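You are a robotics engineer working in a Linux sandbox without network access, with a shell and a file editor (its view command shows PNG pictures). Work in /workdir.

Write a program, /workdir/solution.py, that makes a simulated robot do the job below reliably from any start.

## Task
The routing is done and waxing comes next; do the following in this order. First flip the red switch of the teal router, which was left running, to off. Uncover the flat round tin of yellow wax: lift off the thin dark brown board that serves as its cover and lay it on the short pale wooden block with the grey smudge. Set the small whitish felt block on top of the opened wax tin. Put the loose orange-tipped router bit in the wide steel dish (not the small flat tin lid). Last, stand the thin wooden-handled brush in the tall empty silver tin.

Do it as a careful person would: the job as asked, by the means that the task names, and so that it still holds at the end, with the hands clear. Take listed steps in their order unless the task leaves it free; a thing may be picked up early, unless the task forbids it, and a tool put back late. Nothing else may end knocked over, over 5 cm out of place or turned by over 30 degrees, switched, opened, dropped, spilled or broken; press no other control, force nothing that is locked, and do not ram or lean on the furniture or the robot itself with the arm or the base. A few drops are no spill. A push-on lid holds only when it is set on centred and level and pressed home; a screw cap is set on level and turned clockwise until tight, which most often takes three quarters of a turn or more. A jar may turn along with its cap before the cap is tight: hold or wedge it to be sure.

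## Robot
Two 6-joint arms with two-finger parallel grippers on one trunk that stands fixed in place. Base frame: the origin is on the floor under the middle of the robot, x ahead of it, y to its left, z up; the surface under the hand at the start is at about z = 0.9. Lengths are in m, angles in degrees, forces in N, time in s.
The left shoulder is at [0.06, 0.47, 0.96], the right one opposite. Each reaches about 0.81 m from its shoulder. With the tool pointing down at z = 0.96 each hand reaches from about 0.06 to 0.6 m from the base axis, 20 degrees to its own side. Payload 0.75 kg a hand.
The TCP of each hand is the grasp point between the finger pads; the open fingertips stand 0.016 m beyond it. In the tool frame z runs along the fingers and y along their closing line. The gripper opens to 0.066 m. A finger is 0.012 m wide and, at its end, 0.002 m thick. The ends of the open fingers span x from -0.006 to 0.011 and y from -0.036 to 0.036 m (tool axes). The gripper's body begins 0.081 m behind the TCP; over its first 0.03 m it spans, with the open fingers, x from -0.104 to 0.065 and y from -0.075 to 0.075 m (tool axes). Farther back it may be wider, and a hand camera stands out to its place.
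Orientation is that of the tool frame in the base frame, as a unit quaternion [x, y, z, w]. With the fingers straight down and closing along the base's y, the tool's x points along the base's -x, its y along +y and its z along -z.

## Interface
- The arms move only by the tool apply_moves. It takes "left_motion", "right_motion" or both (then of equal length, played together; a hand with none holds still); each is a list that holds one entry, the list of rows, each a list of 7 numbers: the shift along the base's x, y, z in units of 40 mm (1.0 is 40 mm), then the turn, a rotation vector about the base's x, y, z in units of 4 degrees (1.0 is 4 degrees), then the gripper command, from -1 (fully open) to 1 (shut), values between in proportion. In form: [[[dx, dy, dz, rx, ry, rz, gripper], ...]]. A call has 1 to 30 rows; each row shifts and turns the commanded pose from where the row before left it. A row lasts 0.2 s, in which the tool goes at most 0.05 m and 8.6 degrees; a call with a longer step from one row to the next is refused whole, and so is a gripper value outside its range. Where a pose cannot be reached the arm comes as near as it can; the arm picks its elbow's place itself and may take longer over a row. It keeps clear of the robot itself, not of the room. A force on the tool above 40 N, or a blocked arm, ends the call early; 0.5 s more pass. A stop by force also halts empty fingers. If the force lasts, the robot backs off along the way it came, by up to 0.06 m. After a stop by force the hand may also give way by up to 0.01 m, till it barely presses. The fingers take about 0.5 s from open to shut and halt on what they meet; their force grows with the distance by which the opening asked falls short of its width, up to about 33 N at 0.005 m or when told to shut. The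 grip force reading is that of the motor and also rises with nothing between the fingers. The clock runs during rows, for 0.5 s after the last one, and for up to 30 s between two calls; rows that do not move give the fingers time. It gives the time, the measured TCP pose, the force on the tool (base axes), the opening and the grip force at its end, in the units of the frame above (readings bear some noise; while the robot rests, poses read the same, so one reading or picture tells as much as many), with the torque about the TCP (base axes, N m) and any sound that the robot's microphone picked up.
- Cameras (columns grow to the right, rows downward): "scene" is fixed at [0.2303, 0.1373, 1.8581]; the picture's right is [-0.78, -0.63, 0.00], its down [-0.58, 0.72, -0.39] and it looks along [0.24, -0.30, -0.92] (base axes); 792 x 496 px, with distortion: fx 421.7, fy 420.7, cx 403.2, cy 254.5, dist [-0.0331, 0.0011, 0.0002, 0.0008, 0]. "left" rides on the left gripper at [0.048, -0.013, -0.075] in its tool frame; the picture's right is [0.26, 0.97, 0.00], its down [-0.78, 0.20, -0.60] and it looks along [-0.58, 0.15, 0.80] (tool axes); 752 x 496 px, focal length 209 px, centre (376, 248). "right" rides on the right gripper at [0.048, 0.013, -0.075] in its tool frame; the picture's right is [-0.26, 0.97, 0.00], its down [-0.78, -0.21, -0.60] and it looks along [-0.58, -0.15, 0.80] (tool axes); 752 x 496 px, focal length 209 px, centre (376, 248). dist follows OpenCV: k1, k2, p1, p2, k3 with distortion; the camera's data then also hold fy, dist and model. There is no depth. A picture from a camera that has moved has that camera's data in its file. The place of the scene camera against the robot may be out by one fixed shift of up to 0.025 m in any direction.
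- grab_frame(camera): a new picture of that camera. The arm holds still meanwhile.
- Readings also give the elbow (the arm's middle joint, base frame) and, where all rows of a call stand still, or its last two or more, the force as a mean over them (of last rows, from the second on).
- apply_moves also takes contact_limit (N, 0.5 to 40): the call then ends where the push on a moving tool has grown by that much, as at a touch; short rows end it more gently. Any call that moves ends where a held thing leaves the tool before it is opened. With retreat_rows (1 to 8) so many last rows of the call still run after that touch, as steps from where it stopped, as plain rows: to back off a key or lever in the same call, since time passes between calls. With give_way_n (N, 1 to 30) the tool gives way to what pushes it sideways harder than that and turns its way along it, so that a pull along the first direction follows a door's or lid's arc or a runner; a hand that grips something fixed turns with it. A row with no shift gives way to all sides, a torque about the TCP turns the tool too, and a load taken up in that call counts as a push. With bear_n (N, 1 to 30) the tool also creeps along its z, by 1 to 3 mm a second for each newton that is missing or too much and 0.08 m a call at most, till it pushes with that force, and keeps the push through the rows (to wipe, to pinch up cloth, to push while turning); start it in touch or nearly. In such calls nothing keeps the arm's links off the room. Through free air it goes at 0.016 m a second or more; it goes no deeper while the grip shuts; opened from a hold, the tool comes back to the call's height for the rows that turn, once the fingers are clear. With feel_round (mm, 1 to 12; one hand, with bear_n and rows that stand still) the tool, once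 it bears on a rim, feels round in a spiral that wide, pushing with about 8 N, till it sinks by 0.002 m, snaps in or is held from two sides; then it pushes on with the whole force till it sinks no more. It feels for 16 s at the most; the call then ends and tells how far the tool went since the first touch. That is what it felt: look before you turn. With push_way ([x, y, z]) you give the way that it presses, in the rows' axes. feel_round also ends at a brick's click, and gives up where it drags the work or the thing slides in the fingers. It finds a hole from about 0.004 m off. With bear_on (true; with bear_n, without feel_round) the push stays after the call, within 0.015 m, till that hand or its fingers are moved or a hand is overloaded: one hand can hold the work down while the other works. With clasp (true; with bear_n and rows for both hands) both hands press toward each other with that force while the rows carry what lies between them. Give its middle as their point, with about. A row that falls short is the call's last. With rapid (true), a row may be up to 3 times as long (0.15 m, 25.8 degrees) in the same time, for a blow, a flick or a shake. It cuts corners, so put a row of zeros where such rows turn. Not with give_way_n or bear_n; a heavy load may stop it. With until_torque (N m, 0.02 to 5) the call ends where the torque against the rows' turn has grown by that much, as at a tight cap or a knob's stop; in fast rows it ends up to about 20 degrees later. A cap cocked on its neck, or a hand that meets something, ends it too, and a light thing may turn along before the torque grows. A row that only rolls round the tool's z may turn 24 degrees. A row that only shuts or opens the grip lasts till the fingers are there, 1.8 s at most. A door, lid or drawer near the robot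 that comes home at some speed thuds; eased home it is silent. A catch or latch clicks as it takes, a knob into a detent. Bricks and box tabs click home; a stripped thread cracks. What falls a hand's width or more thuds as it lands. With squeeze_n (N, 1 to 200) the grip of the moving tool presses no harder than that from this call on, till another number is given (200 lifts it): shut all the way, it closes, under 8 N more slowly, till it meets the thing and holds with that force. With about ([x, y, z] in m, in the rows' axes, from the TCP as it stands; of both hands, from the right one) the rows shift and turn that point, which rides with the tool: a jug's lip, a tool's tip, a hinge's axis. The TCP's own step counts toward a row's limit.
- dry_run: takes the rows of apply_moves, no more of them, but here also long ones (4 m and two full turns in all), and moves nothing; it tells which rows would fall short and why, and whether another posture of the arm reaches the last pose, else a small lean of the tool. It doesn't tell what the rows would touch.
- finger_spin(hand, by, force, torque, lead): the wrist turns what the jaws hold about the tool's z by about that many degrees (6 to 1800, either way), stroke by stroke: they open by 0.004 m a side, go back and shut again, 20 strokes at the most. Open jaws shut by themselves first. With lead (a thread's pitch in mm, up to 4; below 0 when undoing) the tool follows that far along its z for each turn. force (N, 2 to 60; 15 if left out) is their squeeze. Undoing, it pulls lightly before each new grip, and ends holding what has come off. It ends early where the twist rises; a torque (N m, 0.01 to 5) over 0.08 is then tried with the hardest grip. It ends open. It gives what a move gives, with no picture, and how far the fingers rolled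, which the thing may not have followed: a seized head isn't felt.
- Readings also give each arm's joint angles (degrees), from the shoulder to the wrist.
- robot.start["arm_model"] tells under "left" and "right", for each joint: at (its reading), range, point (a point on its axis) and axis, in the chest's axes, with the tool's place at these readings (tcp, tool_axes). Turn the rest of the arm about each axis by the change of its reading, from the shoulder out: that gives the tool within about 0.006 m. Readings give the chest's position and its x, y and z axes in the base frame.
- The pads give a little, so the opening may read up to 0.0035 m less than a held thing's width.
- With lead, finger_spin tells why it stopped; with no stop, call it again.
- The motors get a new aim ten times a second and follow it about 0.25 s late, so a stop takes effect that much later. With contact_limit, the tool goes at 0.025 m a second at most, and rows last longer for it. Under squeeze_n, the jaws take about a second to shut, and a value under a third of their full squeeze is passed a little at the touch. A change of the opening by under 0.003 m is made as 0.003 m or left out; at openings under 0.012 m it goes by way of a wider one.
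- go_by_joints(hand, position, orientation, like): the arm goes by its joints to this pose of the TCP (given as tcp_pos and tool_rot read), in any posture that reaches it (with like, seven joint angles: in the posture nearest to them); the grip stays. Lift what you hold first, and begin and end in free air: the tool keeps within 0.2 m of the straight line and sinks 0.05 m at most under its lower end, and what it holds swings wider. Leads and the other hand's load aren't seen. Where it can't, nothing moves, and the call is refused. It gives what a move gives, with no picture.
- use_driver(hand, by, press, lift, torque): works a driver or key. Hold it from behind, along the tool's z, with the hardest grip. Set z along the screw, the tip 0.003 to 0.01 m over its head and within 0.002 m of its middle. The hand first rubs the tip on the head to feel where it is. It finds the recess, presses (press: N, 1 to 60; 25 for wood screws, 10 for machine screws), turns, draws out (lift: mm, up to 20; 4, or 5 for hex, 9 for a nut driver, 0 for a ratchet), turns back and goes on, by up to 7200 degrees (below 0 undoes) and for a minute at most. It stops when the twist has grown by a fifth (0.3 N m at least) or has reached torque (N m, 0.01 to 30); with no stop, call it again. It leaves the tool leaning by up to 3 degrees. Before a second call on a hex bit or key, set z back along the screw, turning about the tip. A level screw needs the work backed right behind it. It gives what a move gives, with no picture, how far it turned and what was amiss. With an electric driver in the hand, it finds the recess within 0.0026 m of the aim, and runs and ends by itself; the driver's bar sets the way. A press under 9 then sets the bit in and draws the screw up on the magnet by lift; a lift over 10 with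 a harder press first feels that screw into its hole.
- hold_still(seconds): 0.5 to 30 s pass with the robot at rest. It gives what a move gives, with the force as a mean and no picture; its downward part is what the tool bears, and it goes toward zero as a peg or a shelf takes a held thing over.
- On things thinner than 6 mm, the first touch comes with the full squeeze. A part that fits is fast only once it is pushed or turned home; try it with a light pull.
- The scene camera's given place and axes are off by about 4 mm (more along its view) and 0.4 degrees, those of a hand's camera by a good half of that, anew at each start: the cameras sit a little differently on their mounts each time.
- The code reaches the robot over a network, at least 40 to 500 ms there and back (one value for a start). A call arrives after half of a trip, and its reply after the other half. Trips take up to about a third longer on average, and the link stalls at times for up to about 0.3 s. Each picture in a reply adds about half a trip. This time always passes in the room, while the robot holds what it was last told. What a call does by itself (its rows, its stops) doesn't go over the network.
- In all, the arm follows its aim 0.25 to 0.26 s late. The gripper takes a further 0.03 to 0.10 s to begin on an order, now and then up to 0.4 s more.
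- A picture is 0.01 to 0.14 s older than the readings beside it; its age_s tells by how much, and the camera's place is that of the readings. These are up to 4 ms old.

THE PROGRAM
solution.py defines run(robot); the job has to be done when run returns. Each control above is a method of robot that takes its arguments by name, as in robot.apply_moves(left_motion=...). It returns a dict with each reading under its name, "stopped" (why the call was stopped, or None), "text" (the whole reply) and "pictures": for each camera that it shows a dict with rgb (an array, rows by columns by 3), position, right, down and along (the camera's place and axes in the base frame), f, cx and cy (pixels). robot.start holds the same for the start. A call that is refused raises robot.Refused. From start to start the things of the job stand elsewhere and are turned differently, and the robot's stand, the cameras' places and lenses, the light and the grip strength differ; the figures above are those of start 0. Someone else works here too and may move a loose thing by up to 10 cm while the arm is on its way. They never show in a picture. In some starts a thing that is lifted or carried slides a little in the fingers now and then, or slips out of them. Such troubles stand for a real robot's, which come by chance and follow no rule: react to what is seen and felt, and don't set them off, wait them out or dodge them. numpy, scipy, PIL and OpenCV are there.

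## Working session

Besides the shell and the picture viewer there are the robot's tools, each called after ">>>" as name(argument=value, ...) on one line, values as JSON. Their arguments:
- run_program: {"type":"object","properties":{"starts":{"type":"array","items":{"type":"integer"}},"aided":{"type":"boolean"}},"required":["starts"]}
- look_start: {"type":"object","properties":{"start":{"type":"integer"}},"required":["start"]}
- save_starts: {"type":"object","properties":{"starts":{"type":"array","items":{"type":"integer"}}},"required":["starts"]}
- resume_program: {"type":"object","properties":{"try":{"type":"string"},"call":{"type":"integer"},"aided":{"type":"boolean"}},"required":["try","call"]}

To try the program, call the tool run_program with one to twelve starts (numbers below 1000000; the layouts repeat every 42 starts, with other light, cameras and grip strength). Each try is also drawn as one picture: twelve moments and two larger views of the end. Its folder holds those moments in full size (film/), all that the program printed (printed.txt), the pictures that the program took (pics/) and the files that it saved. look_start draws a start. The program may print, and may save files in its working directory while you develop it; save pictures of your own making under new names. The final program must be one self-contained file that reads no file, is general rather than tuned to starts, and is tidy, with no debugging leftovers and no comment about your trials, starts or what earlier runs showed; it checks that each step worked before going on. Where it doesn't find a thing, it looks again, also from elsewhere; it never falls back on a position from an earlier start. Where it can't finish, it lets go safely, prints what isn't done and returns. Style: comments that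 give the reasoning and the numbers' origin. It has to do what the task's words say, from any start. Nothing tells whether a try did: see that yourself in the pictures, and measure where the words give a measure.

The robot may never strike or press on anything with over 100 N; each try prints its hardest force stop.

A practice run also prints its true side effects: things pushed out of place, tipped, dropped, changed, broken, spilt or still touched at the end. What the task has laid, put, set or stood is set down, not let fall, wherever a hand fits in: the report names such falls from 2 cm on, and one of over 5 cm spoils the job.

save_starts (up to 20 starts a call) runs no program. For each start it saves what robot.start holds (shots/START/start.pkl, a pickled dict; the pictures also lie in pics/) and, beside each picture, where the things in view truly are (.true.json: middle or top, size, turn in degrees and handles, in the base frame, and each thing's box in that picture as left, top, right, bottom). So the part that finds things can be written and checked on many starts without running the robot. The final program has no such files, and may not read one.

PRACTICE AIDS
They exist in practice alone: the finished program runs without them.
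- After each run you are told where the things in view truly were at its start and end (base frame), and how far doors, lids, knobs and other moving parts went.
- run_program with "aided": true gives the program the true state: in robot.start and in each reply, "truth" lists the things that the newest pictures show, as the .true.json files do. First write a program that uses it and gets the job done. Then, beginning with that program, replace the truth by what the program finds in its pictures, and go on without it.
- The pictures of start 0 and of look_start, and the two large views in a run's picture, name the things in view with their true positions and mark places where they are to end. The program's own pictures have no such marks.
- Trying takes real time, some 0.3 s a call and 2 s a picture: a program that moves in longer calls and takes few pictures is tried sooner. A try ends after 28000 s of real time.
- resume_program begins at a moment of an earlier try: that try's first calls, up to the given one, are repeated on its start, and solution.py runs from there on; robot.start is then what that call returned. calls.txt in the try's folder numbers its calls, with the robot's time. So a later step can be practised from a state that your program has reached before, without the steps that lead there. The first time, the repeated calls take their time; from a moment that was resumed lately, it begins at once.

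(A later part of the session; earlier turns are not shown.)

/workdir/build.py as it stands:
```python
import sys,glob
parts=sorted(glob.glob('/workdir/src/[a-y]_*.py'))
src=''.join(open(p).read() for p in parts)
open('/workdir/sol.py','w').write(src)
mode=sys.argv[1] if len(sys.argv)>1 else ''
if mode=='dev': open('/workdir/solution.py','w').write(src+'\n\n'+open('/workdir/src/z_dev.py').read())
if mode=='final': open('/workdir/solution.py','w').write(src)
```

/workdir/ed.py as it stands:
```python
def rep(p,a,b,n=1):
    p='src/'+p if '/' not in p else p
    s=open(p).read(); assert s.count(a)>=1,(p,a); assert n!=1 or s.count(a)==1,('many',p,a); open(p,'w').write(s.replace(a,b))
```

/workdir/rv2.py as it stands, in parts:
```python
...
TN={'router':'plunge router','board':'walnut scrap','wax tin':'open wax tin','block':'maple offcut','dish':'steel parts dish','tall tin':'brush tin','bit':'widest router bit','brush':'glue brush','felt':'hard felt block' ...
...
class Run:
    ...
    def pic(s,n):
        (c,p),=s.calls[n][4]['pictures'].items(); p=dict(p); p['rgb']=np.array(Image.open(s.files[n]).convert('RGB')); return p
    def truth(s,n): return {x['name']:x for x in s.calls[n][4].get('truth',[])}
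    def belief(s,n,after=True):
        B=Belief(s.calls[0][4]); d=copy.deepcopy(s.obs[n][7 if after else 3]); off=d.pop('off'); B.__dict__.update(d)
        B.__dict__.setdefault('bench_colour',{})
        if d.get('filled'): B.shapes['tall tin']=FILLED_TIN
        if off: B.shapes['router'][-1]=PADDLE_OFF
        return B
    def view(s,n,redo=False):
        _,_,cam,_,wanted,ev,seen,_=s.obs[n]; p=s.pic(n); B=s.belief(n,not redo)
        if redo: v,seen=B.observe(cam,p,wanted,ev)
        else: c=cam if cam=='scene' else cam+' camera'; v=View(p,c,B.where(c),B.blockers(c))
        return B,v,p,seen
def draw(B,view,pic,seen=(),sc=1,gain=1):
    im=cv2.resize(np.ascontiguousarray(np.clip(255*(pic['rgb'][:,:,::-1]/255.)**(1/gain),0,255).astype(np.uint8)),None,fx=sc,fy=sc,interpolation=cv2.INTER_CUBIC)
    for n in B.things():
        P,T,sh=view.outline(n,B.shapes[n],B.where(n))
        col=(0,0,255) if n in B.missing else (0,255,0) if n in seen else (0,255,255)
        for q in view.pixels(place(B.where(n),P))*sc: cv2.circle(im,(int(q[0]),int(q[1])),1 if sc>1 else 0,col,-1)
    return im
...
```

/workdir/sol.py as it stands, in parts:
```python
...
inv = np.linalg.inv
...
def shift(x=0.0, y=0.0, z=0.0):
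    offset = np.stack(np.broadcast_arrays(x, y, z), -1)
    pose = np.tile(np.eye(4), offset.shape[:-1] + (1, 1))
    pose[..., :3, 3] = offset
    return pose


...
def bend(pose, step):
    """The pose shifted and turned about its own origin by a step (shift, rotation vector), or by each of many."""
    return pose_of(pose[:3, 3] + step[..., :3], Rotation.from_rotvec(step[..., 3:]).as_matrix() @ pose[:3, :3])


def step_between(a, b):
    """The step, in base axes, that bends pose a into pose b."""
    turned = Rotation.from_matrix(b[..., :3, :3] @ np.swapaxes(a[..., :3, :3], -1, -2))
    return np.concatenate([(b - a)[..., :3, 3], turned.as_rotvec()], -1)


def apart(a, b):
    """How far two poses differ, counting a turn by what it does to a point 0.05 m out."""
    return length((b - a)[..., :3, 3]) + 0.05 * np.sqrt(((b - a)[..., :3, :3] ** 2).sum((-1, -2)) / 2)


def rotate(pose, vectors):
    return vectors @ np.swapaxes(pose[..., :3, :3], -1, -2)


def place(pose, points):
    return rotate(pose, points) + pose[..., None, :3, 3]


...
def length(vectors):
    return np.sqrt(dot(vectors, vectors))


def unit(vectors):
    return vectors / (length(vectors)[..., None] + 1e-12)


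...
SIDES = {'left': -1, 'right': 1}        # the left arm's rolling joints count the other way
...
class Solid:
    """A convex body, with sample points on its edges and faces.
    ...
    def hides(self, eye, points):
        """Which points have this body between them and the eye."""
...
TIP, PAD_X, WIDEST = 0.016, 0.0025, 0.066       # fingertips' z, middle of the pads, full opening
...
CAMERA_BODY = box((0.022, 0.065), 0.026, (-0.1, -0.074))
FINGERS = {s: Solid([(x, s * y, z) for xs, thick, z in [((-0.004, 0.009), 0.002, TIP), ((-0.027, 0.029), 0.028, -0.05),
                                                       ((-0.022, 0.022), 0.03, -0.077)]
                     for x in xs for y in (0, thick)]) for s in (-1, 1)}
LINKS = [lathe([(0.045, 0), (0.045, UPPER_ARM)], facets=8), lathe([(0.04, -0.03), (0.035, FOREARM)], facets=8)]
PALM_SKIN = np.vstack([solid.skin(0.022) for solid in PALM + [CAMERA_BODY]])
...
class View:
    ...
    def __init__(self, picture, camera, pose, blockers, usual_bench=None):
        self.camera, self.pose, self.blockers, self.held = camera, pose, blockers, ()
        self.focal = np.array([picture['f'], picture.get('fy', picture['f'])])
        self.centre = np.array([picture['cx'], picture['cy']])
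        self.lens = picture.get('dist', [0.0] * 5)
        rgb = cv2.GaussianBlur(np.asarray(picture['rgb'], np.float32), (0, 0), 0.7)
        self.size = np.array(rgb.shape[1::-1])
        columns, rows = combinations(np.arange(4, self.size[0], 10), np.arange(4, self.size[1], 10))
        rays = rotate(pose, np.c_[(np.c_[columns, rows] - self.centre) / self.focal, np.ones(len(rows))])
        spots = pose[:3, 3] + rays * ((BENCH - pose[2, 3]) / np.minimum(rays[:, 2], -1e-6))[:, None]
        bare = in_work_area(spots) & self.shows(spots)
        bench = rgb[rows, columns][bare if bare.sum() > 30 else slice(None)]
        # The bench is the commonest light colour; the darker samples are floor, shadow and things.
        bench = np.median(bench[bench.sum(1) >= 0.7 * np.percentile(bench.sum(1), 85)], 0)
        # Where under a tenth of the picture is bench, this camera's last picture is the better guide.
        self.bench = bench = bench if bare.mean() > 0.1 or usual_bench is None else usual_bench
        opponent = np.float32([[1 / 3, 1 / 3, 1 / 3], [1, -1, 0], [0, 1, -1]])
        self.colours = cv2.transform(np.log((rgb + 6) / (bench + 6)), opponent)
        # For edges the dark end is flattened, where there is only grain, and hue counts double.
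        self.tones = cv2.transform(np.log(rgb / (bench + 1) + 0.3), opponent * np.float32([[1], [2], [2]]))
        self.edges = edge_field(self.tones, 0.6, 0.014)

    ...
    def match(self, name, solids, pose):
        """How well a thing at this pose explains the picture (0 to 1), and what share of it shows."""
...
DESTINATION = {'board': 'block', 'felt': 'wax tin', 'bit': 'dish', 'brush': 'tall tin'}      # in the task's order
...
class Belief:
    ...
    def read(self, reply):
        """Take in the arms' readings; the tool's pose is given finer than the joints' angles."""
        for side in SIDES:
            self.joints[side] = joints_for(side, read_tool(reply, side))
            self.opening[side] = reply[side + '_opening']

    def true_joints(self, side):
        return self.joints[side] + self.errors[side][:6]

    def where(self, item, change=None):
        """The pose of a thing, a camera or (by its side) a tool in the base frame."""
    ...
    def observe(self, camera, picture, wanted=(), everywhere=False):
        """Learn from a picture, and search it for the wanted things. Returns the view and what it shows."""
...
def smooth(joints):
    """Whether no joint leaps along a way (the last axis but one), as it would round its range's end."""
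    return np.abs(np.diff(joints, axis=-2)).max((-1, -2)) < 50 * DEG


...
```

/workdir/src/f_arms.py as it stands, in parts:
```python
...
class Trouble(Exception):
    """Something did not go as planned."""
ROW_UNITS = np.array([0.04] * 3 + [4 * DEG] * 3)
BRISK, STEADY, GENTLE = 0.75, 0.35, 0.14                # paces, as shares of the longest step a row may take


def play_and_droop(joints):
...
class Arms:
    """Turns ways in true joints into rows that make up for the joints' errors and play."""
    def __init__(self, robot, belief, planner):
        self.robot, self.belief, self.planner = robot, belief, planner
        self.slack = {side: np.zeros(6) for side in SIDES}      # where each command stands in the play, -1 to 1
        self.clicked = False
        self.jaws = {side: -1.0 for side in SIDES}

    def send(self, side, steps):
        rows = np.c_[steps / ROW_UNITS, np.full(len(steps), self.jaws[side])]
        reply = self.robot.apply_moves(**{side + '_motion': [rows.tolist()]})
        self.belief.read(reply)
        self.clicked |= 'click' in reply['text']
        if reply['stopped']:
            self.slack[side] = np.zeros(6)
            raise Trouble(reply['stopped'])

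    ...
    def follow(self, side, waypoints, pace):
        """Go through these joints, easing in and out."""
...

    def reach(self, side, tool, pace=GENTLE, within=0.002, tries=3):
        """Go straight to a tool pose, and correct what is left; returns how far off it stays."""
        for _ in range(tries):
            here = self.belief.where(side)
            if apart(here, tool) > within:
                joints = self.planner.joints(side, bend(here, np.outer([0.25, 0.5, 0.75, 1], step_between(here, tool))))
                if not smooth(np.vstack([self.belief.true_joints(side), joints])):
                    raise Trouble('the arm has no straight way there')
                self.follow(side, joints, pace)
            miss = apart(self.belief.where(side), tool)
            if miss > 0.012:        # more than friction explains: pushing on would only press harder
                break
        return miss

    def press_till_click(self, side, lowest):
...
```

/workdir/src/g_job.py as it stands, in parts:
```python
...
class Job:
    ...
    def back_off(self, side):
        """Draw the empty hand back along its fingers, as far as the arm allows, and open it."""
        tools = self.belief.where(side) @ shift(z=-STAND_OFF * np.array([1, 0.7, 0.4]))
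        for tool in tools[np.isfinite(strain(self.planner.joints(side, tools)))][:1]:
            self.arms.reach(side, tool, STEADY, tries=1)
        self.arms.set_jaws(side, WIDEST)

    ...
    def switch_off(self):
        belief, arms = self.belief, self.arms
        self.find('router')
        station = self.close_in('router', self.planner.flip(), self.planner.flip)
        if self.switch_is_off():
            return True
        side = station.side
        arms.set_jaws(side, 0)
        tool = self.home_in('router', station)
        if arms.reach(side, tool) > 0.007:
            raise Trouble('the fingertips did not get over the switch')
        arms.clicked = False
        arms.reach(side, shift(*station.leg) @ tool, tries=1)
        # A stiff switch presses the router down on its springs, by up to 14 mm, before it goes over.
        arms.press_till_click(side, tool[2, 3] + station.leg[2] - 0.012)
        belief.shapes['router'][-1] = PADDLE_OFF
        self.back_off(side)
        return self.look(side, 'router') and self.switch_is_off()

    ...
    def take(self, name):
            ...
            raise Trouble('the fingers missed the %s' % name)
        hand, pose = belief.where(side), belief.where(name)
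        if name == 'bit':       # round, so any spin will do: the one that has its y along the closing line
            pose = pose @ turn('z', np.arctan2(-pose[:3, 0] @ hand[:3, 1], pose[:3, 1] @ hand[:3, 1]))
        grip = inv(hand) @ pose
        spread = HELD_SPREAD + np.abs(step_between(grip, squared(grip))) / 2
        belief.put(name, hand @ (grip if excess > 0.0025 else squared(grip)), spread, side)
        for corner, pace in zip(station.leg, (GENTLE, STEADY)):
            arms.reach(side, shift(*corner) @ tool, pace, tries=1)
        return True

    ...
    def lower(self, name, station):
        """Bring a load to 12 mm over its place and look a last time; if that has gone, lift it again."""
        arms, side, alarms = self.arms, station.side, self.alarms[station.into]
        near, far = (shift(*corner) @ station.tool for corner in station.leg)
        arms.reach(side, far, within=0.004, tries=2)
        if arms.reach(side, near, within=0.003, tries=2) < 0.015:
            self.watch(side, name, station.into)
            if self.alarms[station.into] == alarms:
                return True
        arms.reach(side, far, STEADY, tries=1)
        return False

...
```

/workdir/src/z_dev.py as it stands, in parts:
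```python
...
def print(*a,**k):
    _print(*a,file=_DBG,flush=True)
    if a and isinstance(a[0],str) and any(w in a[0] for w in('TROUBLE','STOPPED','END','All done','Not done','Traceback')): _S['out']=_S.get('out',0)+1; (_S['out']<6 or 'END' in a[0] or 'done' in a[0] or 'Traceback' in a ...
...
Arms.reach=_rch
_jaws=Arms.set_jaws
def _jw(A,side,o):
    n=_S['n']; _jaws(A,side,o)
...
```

```bash
cd /workdir && export OMP_NUM_THREADS=1 && python3 - <<'EOF'
from ed import rep
rep('f_arms.py','''BRISK, STEADY, GENTLE = 0.75, 0.35, 0.14                # paces, as shares of the longest step a row may take
''','''BRISK, STEADY, GENTLE = 0.75, 0.35, 0.14                # paces, as shares of the longest step a row may take
BORNE = 12          # newtons upwards that tell of something under the hand: friction alone reads as 8 at most
''')
rep('f_arms.py','''        self.jaws = {side: -1.0 for side in SIDES}
''','''        self.jaws = {side: -1.0 for side in SIDES}
        self.upward = 0.0       # the force on the hand that moved last
''')
rep('f_arms.py','''        self.clicked |= 'click' in reply['text']
''','''        self.clicked |= 'click' in reply['text']
        self.upward = reply[side + '_contact_force'][2]
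''')
rep('f_arms.py','''    def reach(self, side, tool, pace=GENTLE, within=0.002, tries=3):
        """Go straight to a tool pose, and correct what is left; returns how far off it stays."""
        for _ in range(tries):
            here = self.belief.where(side)
            if apart(here, tool) > within:
                joints = self.planner.joints(side, bend(here, np.outer([0.25, 0.5, 0.75, 1], step_between(here, tool))))
                if not smooth(np.vstack([self.belief.true_joints(side), joints])):
                    raise Trouble('the arm has no straight way there')
                self.follow(side, joints, pace)
            miss = apart(self.belief.where(side), tool)
            if miss > 0.012:        # more than friction explains: pushing on would only press harder
                break
        return miss
''','''    def glide(self, side, tool, pace=GENTLE):
        """Go straight to a tool pose."""
        here = self.belief.where(side)
        joints = self.planner.joints(side, bend(here, np.outer([0.25, 0.5, 0.75, 1], step_between(here, tool))))
        if not smooth(np.vstack([self.belief.true_joints(side), joints])):
            raise Trouble('the arm has no straight way there')
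        self.follow(side, joints, pace)

    def reach(self, side, tool, pace=GENTLE, within=0.002, tries=3):
        """Glide to a tool pose and correct what is left, without leaning on anything; how far off it stays."""
        for _ in range(tries):
            if apart(self.belief.where(side), tool) > within:
                self.glide(side, tool, pace)
            # Over 12 mm is more than friction explains: pushing on would only press harder.
            if apart(self.belief.where(side), tool) > 0.012 or self.upward > BORNE:
                break
        for _ in range(4):          # at its stiffest the arm gives 0.4 mm a newton, so this never lifts it off
            if self.upward > BORNE + 2:
                self.send(side, np.array([[0, 0, 0.0004 * (self.upward - BORNE + 2), 0, 0, 0]]))
        return apart(self.belief.where(side), tool)
''')
rep('g_job.py','''            self.arms.reach(side, tool, STEADY, tries=1)
''','''            self.arms.glide(side, tool, STEADY)
''')
rep('g_job.py','''        arms.reach(side, shift(*station.leg) @ tool, tries=1)
''','''        arms.glide(side, shift(*station.leg) @ tool)
''')
rep('g_job.py','''            arms.reach(side, shift(*corner) @ tool, pace, tries=1)
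''','''            arms.glide(side, shift(*corner) @ tool, pace)
''')
rep('g_job.py','''        arms.reach(side, far, STEADY, tries=1)
''','''        arms.glide(side, far, STEADY)
''')
rep('g_job.py','''        if arms.reach(side, tool) > 0.007:
            raise Trouble('the fingers did not get round the %s' % name)
''','''        # For the thin brush the tips go right down to the bench, which may stop them some millimetres early.
        if arms.reach(side, tool) > (0.011 if name == 'brush' else 0.007):
            raise Trouble('the fingers did not get round the %s' % name)
''')
rep('z_dev.py','''_jaws=Arms.set_jaws
''','''_glide=Arms.glide
def _gl(A,side,tool,*a,**k):
    _glide(A,side,tool,*a,**k)
    if A.upward>BORNE: print(f"{_S['n']:3d}   borne {A.upward}")
Arms.glide=_gl
_jaws=Arms.set_jaws
''')
EOF
grep -n "tries=1" src/*.py; python3 build.py; ./dd 021.227 120 150 "brush tall tin"; ./d 021.223 0 40 | cut -c1-220
```

```text
120 reach x1 miss 1.6 [ 0.6 -1.1 0.4]
121 shut 14.0
122 reach x1 miss 2.6 [1.8 0.5 1.4]
123 reach x1 miss 2.8 [ 2. -1.6 -0. ]
124 t267 look right 0.1s brush 0.68/0.3 mv6 e[ 5 -4 -2]
124 leave right cost 1.1 az 57 tilt 90 q [ 3 38 77 107 57 61] into tall tin leg [ 7 11 106] 0.0s
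126 t273 look right 0.1s tall tin? 0.00/0.0 mv0 e[ 7 -6 0] brush 0.69/0.2 mv6 e[ 3 -14 3]
127 t273 look scene 0.2s tall tin 0.67/0.7 mv4 e[ 9 -7 0] brush 0.44/0.7 mv4 e[ 4 -15 6]
127 leave right cost 1.6 az 56 tilt 90 q [ 3 39 75 107 56 64] into tall tin leg [ 7 11 106] 0.0s
129 t276 look right 0.1s tall tin? 0.00/0.0 mv0 e[10 -7 0] brush 0.61/0.2 mv2 e[ 4 -16 4]
130 t276 look scene 0.2s tall tin 0.69/0.7 mv2 e[ 8 -7 0] brush 0.47/0.7 mv6 e[ 6 -14 5]
130 leave right cost 1.4 az 56 tilt 87 q [ 3 38 75 102 54 68] into tall tin leg [ 7 11 106] 0.0s
131 reach x1 miss 2.0 [ 1.4 0.5 -0.8]
132 reach x1 miss 2.4 [-1.6 -0.3 -1.1]
133 t283 look right 0.1s tall tin? 0.00/0.0 mv0 e[ 8 -7 0] brush 0.64/0.2 mv2 e[ 7 -14 4]
134 t283 look scene 0.3s tall tin 0.53/0.7 mv29 e[-17 -6 0] brush 0.39/0.7 mv5 e[ 8 -12 3]
135 reach x1 miss 0.7 [-0. 0.3 0. ]
136 t287 look right 0.2s tall tin? 0.00/0.0 mv0 e[-17 -6 0] brush 0.75/0.2 mv3 e[ 8 -13 4]
137 t287 look scene 0.3s tall tin 0.55/0.6 mv3 e[-15 -5 1] brush 0.45/0.7 mv3 e[ 8 -14 3]
137 leave right cost 2.9 az 78 tilt 95 q [-1 47 62 98 81 74] into tall tin leg [ 1 6 106] 0.0s
139 t290 look right 0.1s tall tin? 0.00/0.0 mv0 e[-15 -5 1] brush 0.65/0.2 mv4 e[ 7 -14 2]
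140 t290 look scene 0.3s tall tin 0.49/0.9 mv2 e[-14 -5 1] brush? 0.11/0.9 mv0 e[ 7 -14 2]
140 leave right cost 2.4 az 65 tilt 97 q [ 1 39 78 109 72 60] into tall tin leg [ 3 6 106] 0.0s
142 reach x2 miss 2.5 [ 0.3 -0.8 1.7]
143 reach x1 miss 42.0 [-2.4 -2.3 38.2]
144 reach x1 miss 43.3 [ 0.5 4.1 -39.5]
146 t304 look right 0.1s tall tin? 0.00/0.0 mv0 e[-14 -5 1] brush? 0.24/0.2 mv2 e[ 5 -16 -31]
147 t304 look scene 0.4s tall tin 0.52/0.8 mv1 e[-13 -4 1] brush? 0.18/0.9 mv0 e[ 5 -16 -32]
147 leave right cost 1.4 az 66 tilt 97 q [ 1 40 77 108 72 61] into tall tin leg [ 3 6 107] 0.0s
147 reach x0 miss 3.1 [-0.6 -2.4 1.1] F
148 reach x1 miss 40.4 [-2. -2.5 36.9]
149 reach x1 miss 39.6 [ 0. 2.4 -36.4]
  3 t6 look scene 9.1s  router 0.62/1.0 mv99 e board 0.87/1.0 mv99 e[ 3 -6  0] wax tin 0.65/0.6 mv99 e[ 3 -7  0] block 0.76/0.9 mv99 e[ 6 -7  0] dish 0.71/1.0 mv99 e[  2 -13   0] tall tin 0.
  5 t19 look left 0.7s  router 0.70/0.6 mv9 e[3 0 0] UNKNOWN ['bit']
  8 t27 look right 0.6s  tall tin 0.50/1.0 mv8 e[5 7 0] felt 0.59/1.0 mv8 e[3 9 0] UNKNOWN ['bit']
 10 t32 look scene 0.6s  router 0.61/1.0 mv2 e board 0.87/1.0 mv0 e[ 5 10  0] wax tin 0.67/0.6 mv1 e[5 9 0] block 0.76/0.9 mv1 e[7 9 0] tall tin 0.81/1.0 mv1 e[5 7 0] brush 0.74/0.7 mv0 e[5 
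 11 t32 look scene 0.3s  UNKNOWN ['bit']
 13 t38 look left 0.3s  UNKNOWN ['bit']
 16 t46 look right 0.2s  UNKNOWN ['bit']
 19 t55 look left 0.3s  UNKNOWN ['bit']
 22 t66 look right 0.3s  UNKNOWN ['bit']
 25 t75 look left 0.3s  UNKNOWN ['bit']
 28 t84 look right 0.2s  UNKNOWN ['bit']
 30 t86 look right 0.3s  UNKNOWN ['bit']
 33 t97 look left 0.3s  UNKNOWN ['bit']
 36 t109 look right 0.2s  UNKNOWN ['bit']
 36 TROUBLE the bit is nowhere to be seen
Trouble: the bit is nowhere to be seen
 38 t114 look scene 0.5s  router 0.60/1.0 mv1 e wax tin 0.71/0.6 mv1 e[6 6 0] UNKNOWN ['bit']
 40 t119 look left 0.8s  router 0.61/1.0 mv1 e[6 2 1] wax tin 0.57/0.6 mv0 e[6 6 0] UNKNOWN ['bit']
   TEXT 52 ['heard: click']
All done.
END sim 355 real 541 cpu 54
```

```bash
cd /workdir && export OMP_NUM_THREADS=1 && python3 rv2.py 021.227:127,130,134,137,140,147 crop "tall tin"
```

```text
(no output)
```

View /workdir/v/a.png

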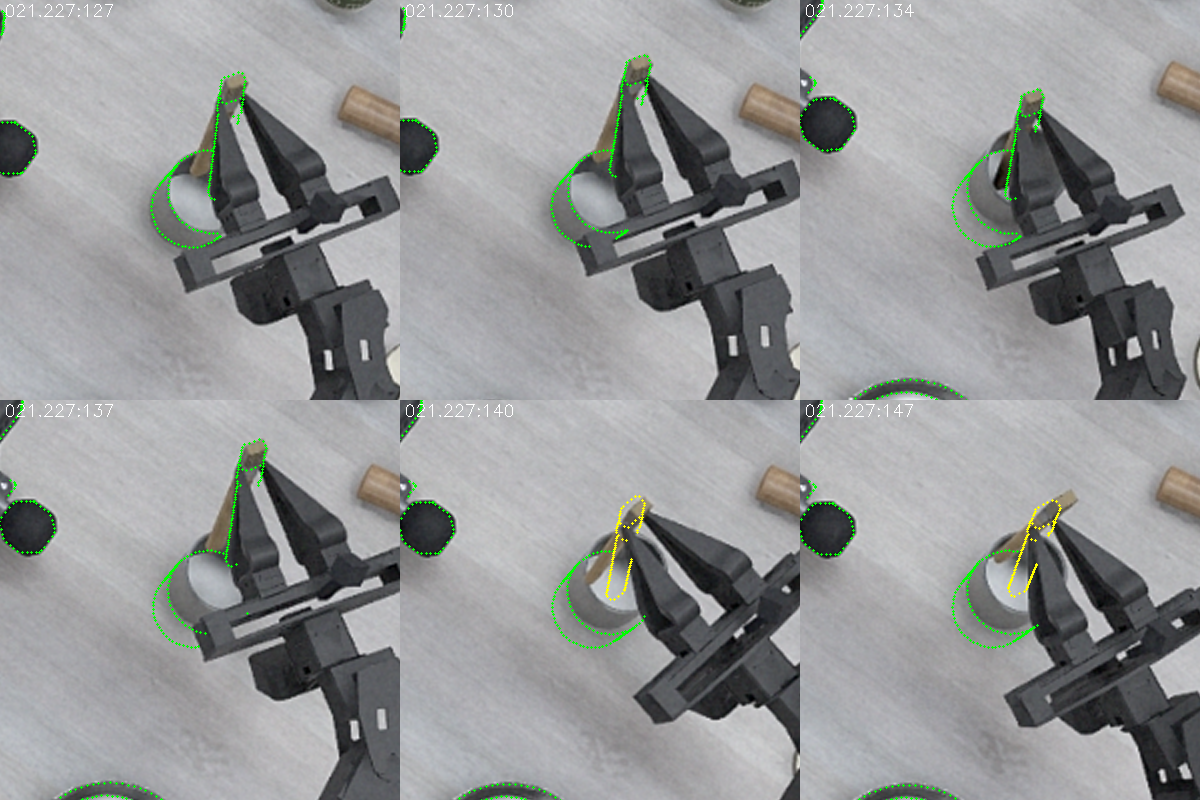

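```bash
cd /workdir && export OMP_NUM_THREADS=1 && ./d 021.227 108 124 | cut -c1-200; python3 rv2.py 021.227:119,124,126,133
```

```text
109   reach x1 miss 3.9 [2.9 0.5 1.9] F [4.5, 0.0, -7.6]
111 t242 look right 1.5s  bit 0.54/0.9 mv14 e[ 1 -6 -3] 
113 t247 look scene 0.8s  board 0.93/1.0 mv1 e[ 9 -1  0] block 0.59/0.7 mv0 e[ 9 -1  0] tall tin 0.84/1.0 mv1 e[ 7 -6  0] brush 0.81/1.0 mv1 e[ 5 -2  0] felt 0.68/1.0 mv1 e[ 8 -1 -1] 
113 pick brush right cost 2.2 az 101 tilt 16 q [ 48  36  66  14  69 123] into tall tin leg [ 0  0 62] 0.4s
115 t254 look right 0.2s  brush 0.84/1.0 mv5 e[ 4 -6  0] 
115 pick brush right cost 2.5 az 100 tilt 16 q [ 47  35  68  14  68 123] into tall tin leg [ 0  0 62] 0.3s
118   reach x2 miss 1.8 [-0.3  1.   1.3] F [-14.8, -14.5, -2.9]
119 t259 look right 0.1s  brush 0.83/1.0 mv0 e[ 4 -6  0] 
120   reach x1 miss 1.6 [ 0.6 -1.1  0.4] F [4.2, 1.6, 11.4]
121   shut 14.0
122   reach x1 miss 2.6 [1.8 0.5 1.4] F [-2.1, -0.7, -8.0]
123   reach x1 miss 2.8 [ 2.  -1.6 -0. ] F [-0.5, -0.2, -8.0]
124 t267 look right 0.1s  brush 0.68/0.3 mv6 e[ 5 -4 -2] 
124 leave  right cost 1.1 az 57 tilt 90 q [  3  38  77 107  57  61] into tall tin leg [  7  11 106] 0.0s
```

View /workdir/v/a.png

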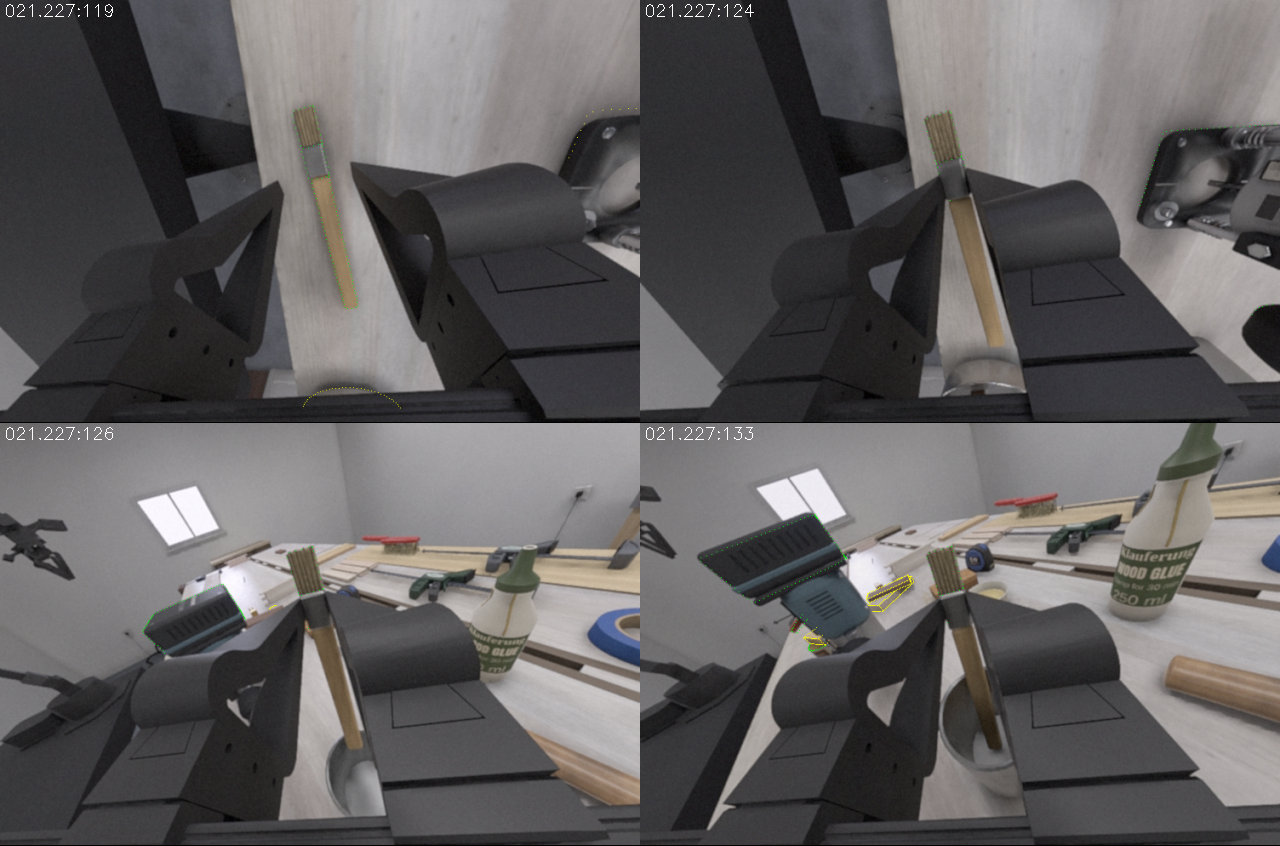

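```bash
cd /workdir && export OMP_NUM_THREADS=1 && git status 2>/dev/null | head -2; grep -n "def glide" src/f_arms.py; cat > fo.py <<'EOF'
"""fo.py run:n+run:n : tint what the finger/palm model hides in hand pictures"""
import sys
from rv2 import *
ims=[]
for a in sys.argv[1].split('+'):
    r,n=a.split(':'); R=Run(r); B,v,p,seen=R.view(int(n)); side=v.camera.split()[0]
    u,w=np.meshgrid(np.arange(752)+.5,np.arange(496)+.5)
    rays=rotate(v.pose,np.c_[(np.c_[u.ravel(),w.ravel()]-v.centre)/v.focal,np.ones(u.size)])
    pts=v.pose[:3,3]+unit(rays)*.3; hid=np.zeros(len(pts),bool)
    for o,s,P in v.blockers:
        if o==side and s not in LINKS: hid|=s.hides(place(inv(P),v.pose[None,:3,3])[0],place(inv(P),pts))
    im=np.ascontiguousarray(np.clip(255*(p['rgb'][:,:,::-1]/255.)**(1/1.6),0,255).astype(np.uint8))
    im=draw(B,v,p,seen,2,1.6)
    m=cv2.resize(hid.reshape(496,752).astype(np.uint8),None,fx=2,fy=2,interpolation=cv2.INTER_NEAREST)
    cs,_=cv2.findContours(m,cv2.RETR_LIST,cv2.CHAIN_APPROX_NONE); cv2.drawContours(im,cs,-1,(255,0,255),1)
    im=im[200:,200:1300]; im=cv2.resize(im,None,fx=.68,fy=.68,interpolation=cv2.INTER_AREA)
    cv2.putText(im,a+' op %.1f'%(B.opening[side]*1e3),(4,16),0,.55,(255,255,255),1); ims.append(im)
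while len(ims)%2: ims.append(ims[0]*0)
cv2.imwrite('v/a.png',np.vstack([np.hstack(ims[i:i+2]) for i in range(0,len(ims),2)]))
EOF
python3 fo.py 021.227:119+021.227:124+021.227:133+021.227:115
```

```text
74:    def glide(self, side, tool, pace=GENTLE):
```

View /workdir/v/a.png

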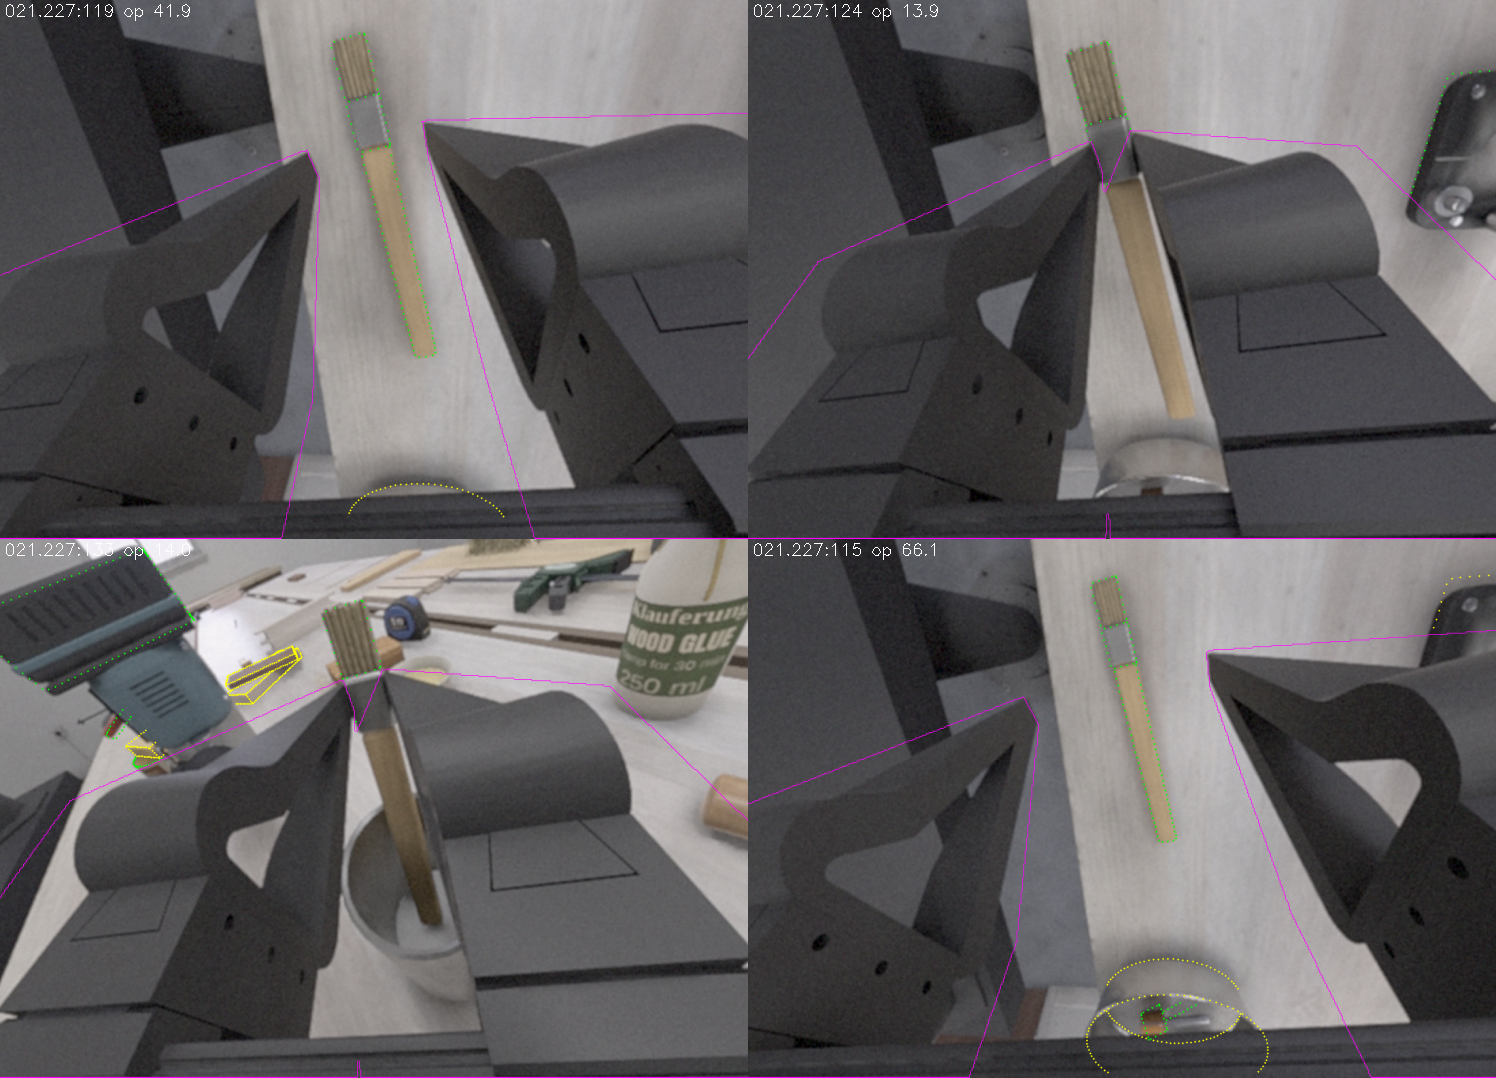

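```bash
cd /workdir && export OMP_NUM_THREADS=1 && cp -r src src_bak4 && python3 - <<'EOF'
from ed import rep
rep('b_shapes.py','''FINGERS = {s: Solid([(x, s * y, z) for xs, thick, z in [((-0.004, 0.009), 0.002, TIP), ((-0.027, 0.029), 0.028, -0.05),
                                                       ((-0.022, 0.022), 0.03, -0.077)]
                     for x in xs for y in (0, thick)]) for s in (-1, 1)}
''','''# A finger's cross-sections (x, y, z). The fingers part towards their roots, so the camera sees between shut ones.
FINGER_SECTIONS = [((-0.004, 0.009), (0, 0.002), [TIP]), ((-0.027, 0.027), (0.0062, 0.028), [-0.05]),
                   ((-0.022, 0.022), (0.0085, 0.03), [-0.077])]
FINGERS = {s: Solid([(x, s * y, z) for section in FINGER_SECTIONS for x, y, z in itertools.product(*section)])
           for s in (-1, 1)}
''')
rep('c_seeing.py','''        self.size = np.array(rgb.shape[1::-1])
''','''        self.size = np.array(rgb.shape[1::-1]) - [0, 36 * (camera != 'scene')]      # a hand's last rows show its rail
''')
EOF
python3 build.py; grep -c . sol.py; grep -l "leave  left.*tall tin" runs/021*/dbg.txt; python3 fo.py 021.227:119+021.227:124+021.227:133+021.227:115
```

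```text
1558
```

View /workdir/v/a.png

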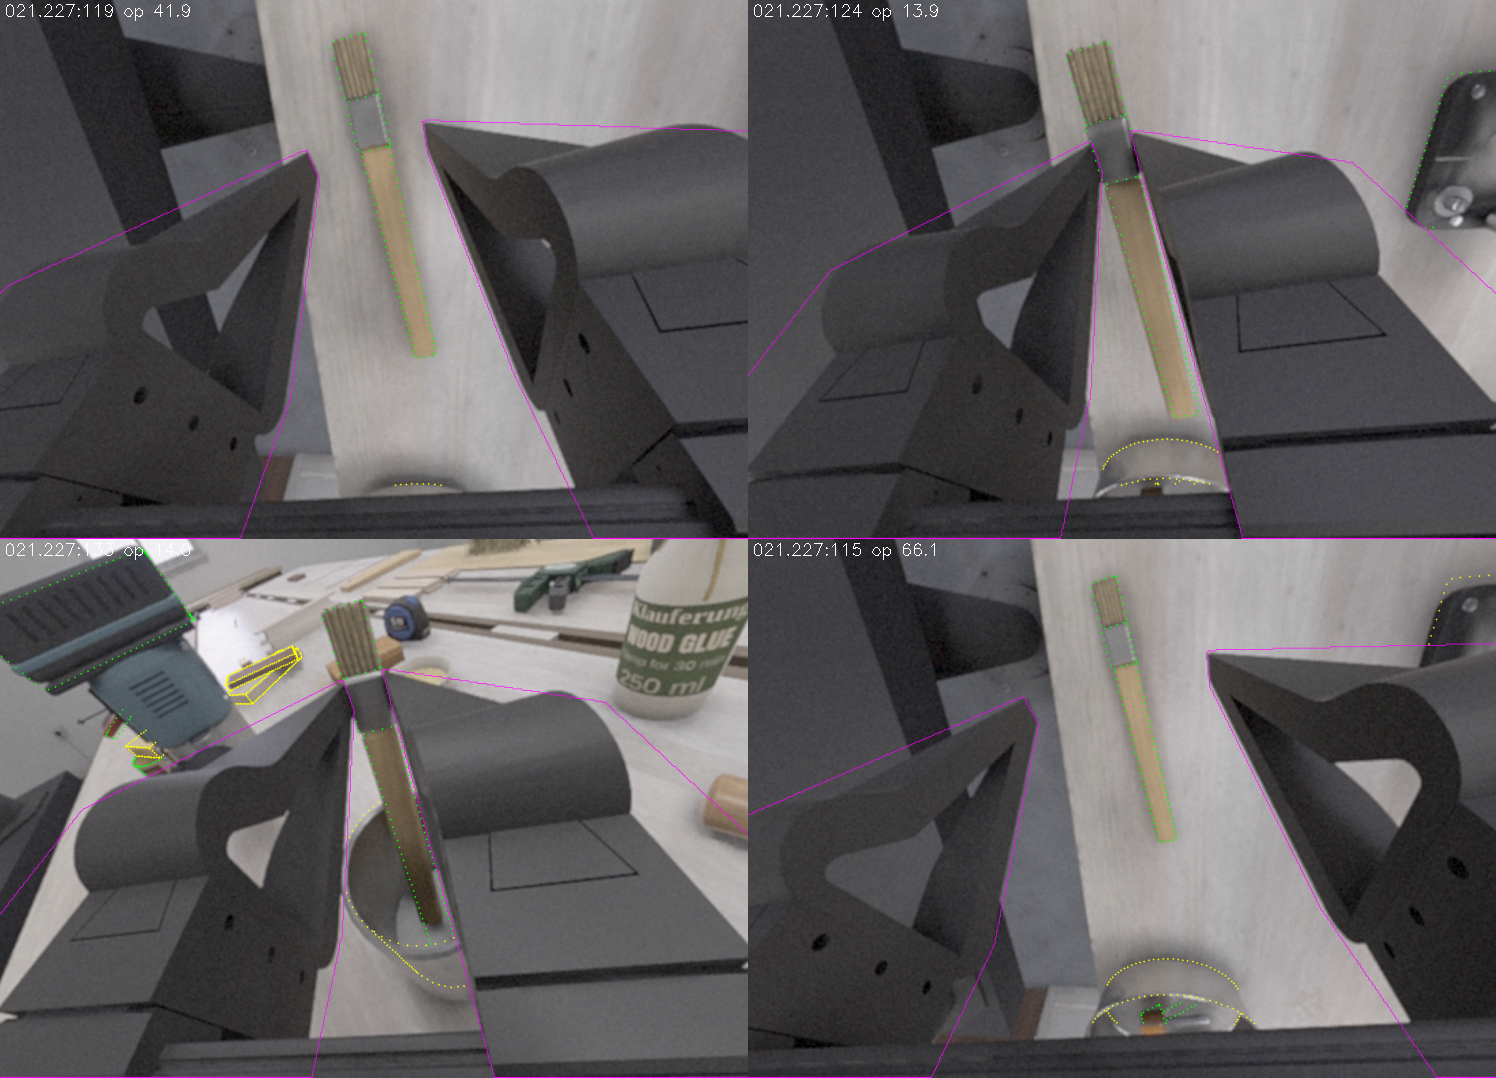

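```bash
cd /workdir && export OMP_NUM_THREADS=1 && python3 - <<'EOF'
from ed import rep
rep('b_shapes.py','(0.0062, 0.028)','(0.0055, 0.028)')
rep('b_shapes.py','(0.0085, 0.03)','(0.0075, 0.03)')
EOF
python3 build.py; cat rp.py; python3 - <<'EOF'
from rv2 import *
R=Run('021.227'); print(R.truth(133)['glue brush'])
EOF
```

```text
import sys
from rv2 import *
R=Run('020.215'); B=R.belief(111); d='runs/019_start215/pics/'
ims=[]
for f,w in [('138_right',('brush',)),('141_right',('tall tin','brush')),('143_right',('tall tin','brush')),('146_right',('tall tin','brush')),('147_scene',('tall tin',)),('149_right',('tall tin','brush')),('150_scene',('tall tin',))]:
    p=json.load(open(d+f+'.json')); p['rgb']=np.array(Image.open(d+f+'.png').convert('RGB'))
    v,seen=B.observe(f[4:],p,w)
    print(f,seen,B.missing,[(n,np.round(B.where(n)[:3,3],3),np.round(v.match(n,B.shapes[n],B.where(n)),2)) for n in('tall tin','brush')])
    if f[:3] in('146','147','149','150'):
        im=draw(B,v,p,seen,2,1.3); c=np.clip(v.pixels(np.array([[.533,-.226,.96]]))[0]*2,300,v.size*2-300).astype(int); ims.append(im[c[1]-300:c[1]+300,c[0]-300:c[0]+300])
cv2.imwrite('v/a.png',np.vstack([np.hstack(ims[:2]),np.hstack(ims[2:])]))
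{'name': 'glue brush', 'centre': [0.674, -0.259, 0.992], 'size': [0.172, 0.015, 0.009], 'yaw': 41.0, 'tilt': 78, 'foot_top_z': [0.907, 1.077]}
```

```bash
cd /workdir && export OMP_NUM_THREADS=1 && cat > sr.py <<'EOF'
"""sr.py glob names [-v]: replay carries; errors of (load - destination) old/new"""
import sys
from rv2 import *
names=sys.argv[2].split(','); verbose='-v' in sys.argv; tot={}
def err(B,T,name):
    d=DESTINATION[name]
    if TN[name] not in T or TN[d] not in T: return None
    e=(B.where(name)-B.where(d))[:3,3]-(np.array(T[TN[name]]['centre'])-T[TN[d]]['centre'])
    return e*1e3
for d in sorted(sum([glob.glob('runs/'+g) for g in sys.argv[1].split(',')],[])):
    try: R=Run(d)
    except Exception: continue
    B=None; last=None
    for n in sorted(R.calls):
        e=R.calls[n]
        if n not in R.obs:
            if B is not None and e[2]=='apply_moves': B.read(e[4])
            continue
        held=[k for k in R.obs[n][3]['holder'] if k in names]
        if not held: B=None; continue
        name=held[0]
        if B is None or name not in B.holder:
            B=R.belief(n,False); B.__dict__.setdefault('refuted',[])
        _,_,cam,_,wanted,ev,oseen,_=R.obs[n]
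        v,seen=B.observe(cam,R.pic(n),wanted,ev); O=R.belief(n); T=R.truth(n); dest=DESTINATION[name]
        eo,en=err(O,T,name),err(B,T,name)
        if eo is None: continue
        near=length((B.where(name)-B.where(dest))[:2,3])<.06 and dest in wanted
        if near: tot.setdefault(name,[]).append((length(eo[:2]),length(en[:2]),eo[2],en[2]))
        if verbose or near and (max(length(eo[:2]),length(en[:2]))>9 or dest in B.missing):
            print(d[5:],n,cam,name,'old',eo.round(),'new',en.round(),[(k,k in seen,k in B.missing,np.round(v.match(k,B.shapes[k],B.where(k)),2).tolist()) for k in(name,dest)],flush=True)
for k,v in tot.items():
    v=np.abs(v); print(k,len(v),'xy old',np.percentile(v[:,0],[50,75,90,97,100]).round(1),'new',np.percentile(v[:,1],[50,75,90,97,100]).round(1),'z old',np.percentile(v[:,2],[50,90,100]).round(1),'new',np.percentile(v[:,3],[50,90,100]).round(1))
EOF
python3 sr.py 021_start227 brush -v | head -24
```

```text
021_start227 124 right brush old [-1.  2. -2.] new [-2.  2.  0.] [('brush', True, False, [0.78, 0.96]), ('tall tin', False, False, [0.0, 0.0])]
021_start227 126 right brush old [-3. -8.  3.] new [-3.  0.  3.] [('brush', True, False, [0.66, 0.95]), ('tall tin', True, False, [0.86, 0.17])]
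021_start227 127 scene brush old [-6. -8.  6.] new [-4.  0.  0.] [('brush', True, False, [0.41, 0.78]), ('tall tin', True, False, [0.76, 0.66])]
021_start227 129 right brush old [-6. -8.  4.] new [-3.  0.  2.] [('brush', True, False, [0.61, 0.92]), ('tall tin', False, False, [0.74, 0.15])]
021_start227 130 scene brush old [-2. -6.  5.] new [-1.  1.  2.] [('brush', True, False, [0.54, 0.83]), ('tall tin', True, False, [0.7, 0.6])]
021_start227 133 right brush old [-1. -6.  4.] new [ 2.  2. -0.] [('brush', True, False, [0.56, 0.91]), ('tall tin', True, False, [0.37, 0.4])]
021_start227 134 scene brush old [24. -6.  3.] new [2. 1. 1.] [('brush', True, False, [0.42, 0.8]), ('tall tin', True, False, [0.53, 0.56])]
021_start227 136 right brush old [25. -7.  3.] new [3. 2. 1.] [('brush', True, False, [0.71, 0.9]), ('tall tin', True, False, [0.89, 0.16])]
021_start227 137 scene brush old [23. -9.  3.] new [ 0.  2. -0.] [('brush', True, False, [0.56, 0.84]), ('tall tin', True, False, [0.69, 0.61])]
021_start227 139 right brush old [22. -9.  2.] new [1. 2. 1.] [('brush', True, False, [0.69, 0.89]), ('tall tin', True, False, [0.67, 0.27])]
021_start227 140 scene brush old [21. -9.  2.] new [1. 1. 3.] [('brush', True, False, [0.56, 0.91]), ('tall tin', True, False, [0.66, 0.82])]
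021_start227 146 right brush old [ 19. -11. -31.] new [1. 0. 3.] [('brush', True, False, [0.68, 0.73]), ('tall tin', True, False, [0.77, 0.25])]
021_start227 147 scene brush old [ 18. -11. -32.] new [2. 1. 2.] [('brush', True, False, [0.55, 0.95]), ('tall tin', True, False, [0.68, 0.75])]
021_start227 151 right brush old [ 18. -11. -32.] new [2. 0. 3.] [('brush', True, False, [0.71, 0.72]), ('tall tin', True, False, [0.81, 0.22])]
021_start227 152 scene brush old [ 23.  -1. -29.] new [1. 1. 3.] [('brush', True, False, [0.53, 0.94]), ('tall tin', True, False, [0.71, 0.72])]
021_start227 157 scene brush old [ 27. -21.  -2.] new [ 1. -1. -6.] [('brush', False, False, [0.0, 0.0]), ('tall tin', True, False, [0.85, 1.0])]
021_start227 158 right brush old [-6. -5.  0.] new [-3. -2.  2.] [('brush', True, False, [0.82, 0.72]), ('tall tin', True, False, [0.68, 0.9])]
021_start227 160 right brush old [-2. -3. -1.] new [-1. -3. -2.] [('brush', True, False, [0.84, 0.73]), ('tall tin', False, False, [0.0, 0.0])]
021_start227 163 right brush old [-2. -1.  1.] new [-0. -3. -2.] [('brush', True, False, [0.82, 0.73]), ('tall tin', False, False, [0.0, 0.0])]
021_start227 183 right brush old [-2. -0. -1.] new [-2. -0. -1.] [('brush', True, False, [0.76, 0.63]), ('tall tin', False, False, [0.4, 0.08])]
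021_start227 185 right brush old [ 1. -1.  0.] new [2. 1. 1.] [('brush', True, False, [0.53, 0.62]), ('tall tin', True, False, [0.67, 0.54])]
021_start227 187 right brush old [ 3. -4.  0.] new [5. 2. 2.] [('brush', True, False, [0.56, 0.6]), ('tall tin', True, False, [0.83, 0.4])]
021_start227 188 scene brush old [ 2. -3.  1.] new [2. 2. 2.] [('brush', True, False, [0.42, 0.94]), ('tall tin', False, False, [0.71, 0.24])]
021_start227 191 right brush old [ 3. -3. -1.] new [ 2. -0.  3.] [('brush', True, False, [0.44, 0.6]), ('tall tin', True, False, [0.65, 0.41])]Traceback (most recent call last):
  File "/workdir/sr.py", line 31, in <module>
    print(d[5:],n,cam,name,'old',eo.round(),'new',en.round(),[(k,k in seen,k in B.missing,np.round(v.match(k,B.shapes[k],B.where(k)),2).tolist()) for k in(name,dest)],flush=True)
    ~~~~~^^^^^^^^^^^^^^^^^^^^^^^^^^^^^^^^^^^^^^^^^^^^^^^^^^^^^^^^^^^^^^^^^^^^^^^^^^^^^^^^^^^^^^^^^^^^^^^^^^^^^^^^^^^^^^^^^^^^^^^^^^^^^^^^^^^^^^^^^^^^^^^^^^^^^^^^^^^^^^^^^^^^^^^^^
BrokenPipeError: [Errno 32] Broken pipe
Exception ignored on flushing sys.stdout:
BrokenPipeError: [Errno 32] Broken pipe
```

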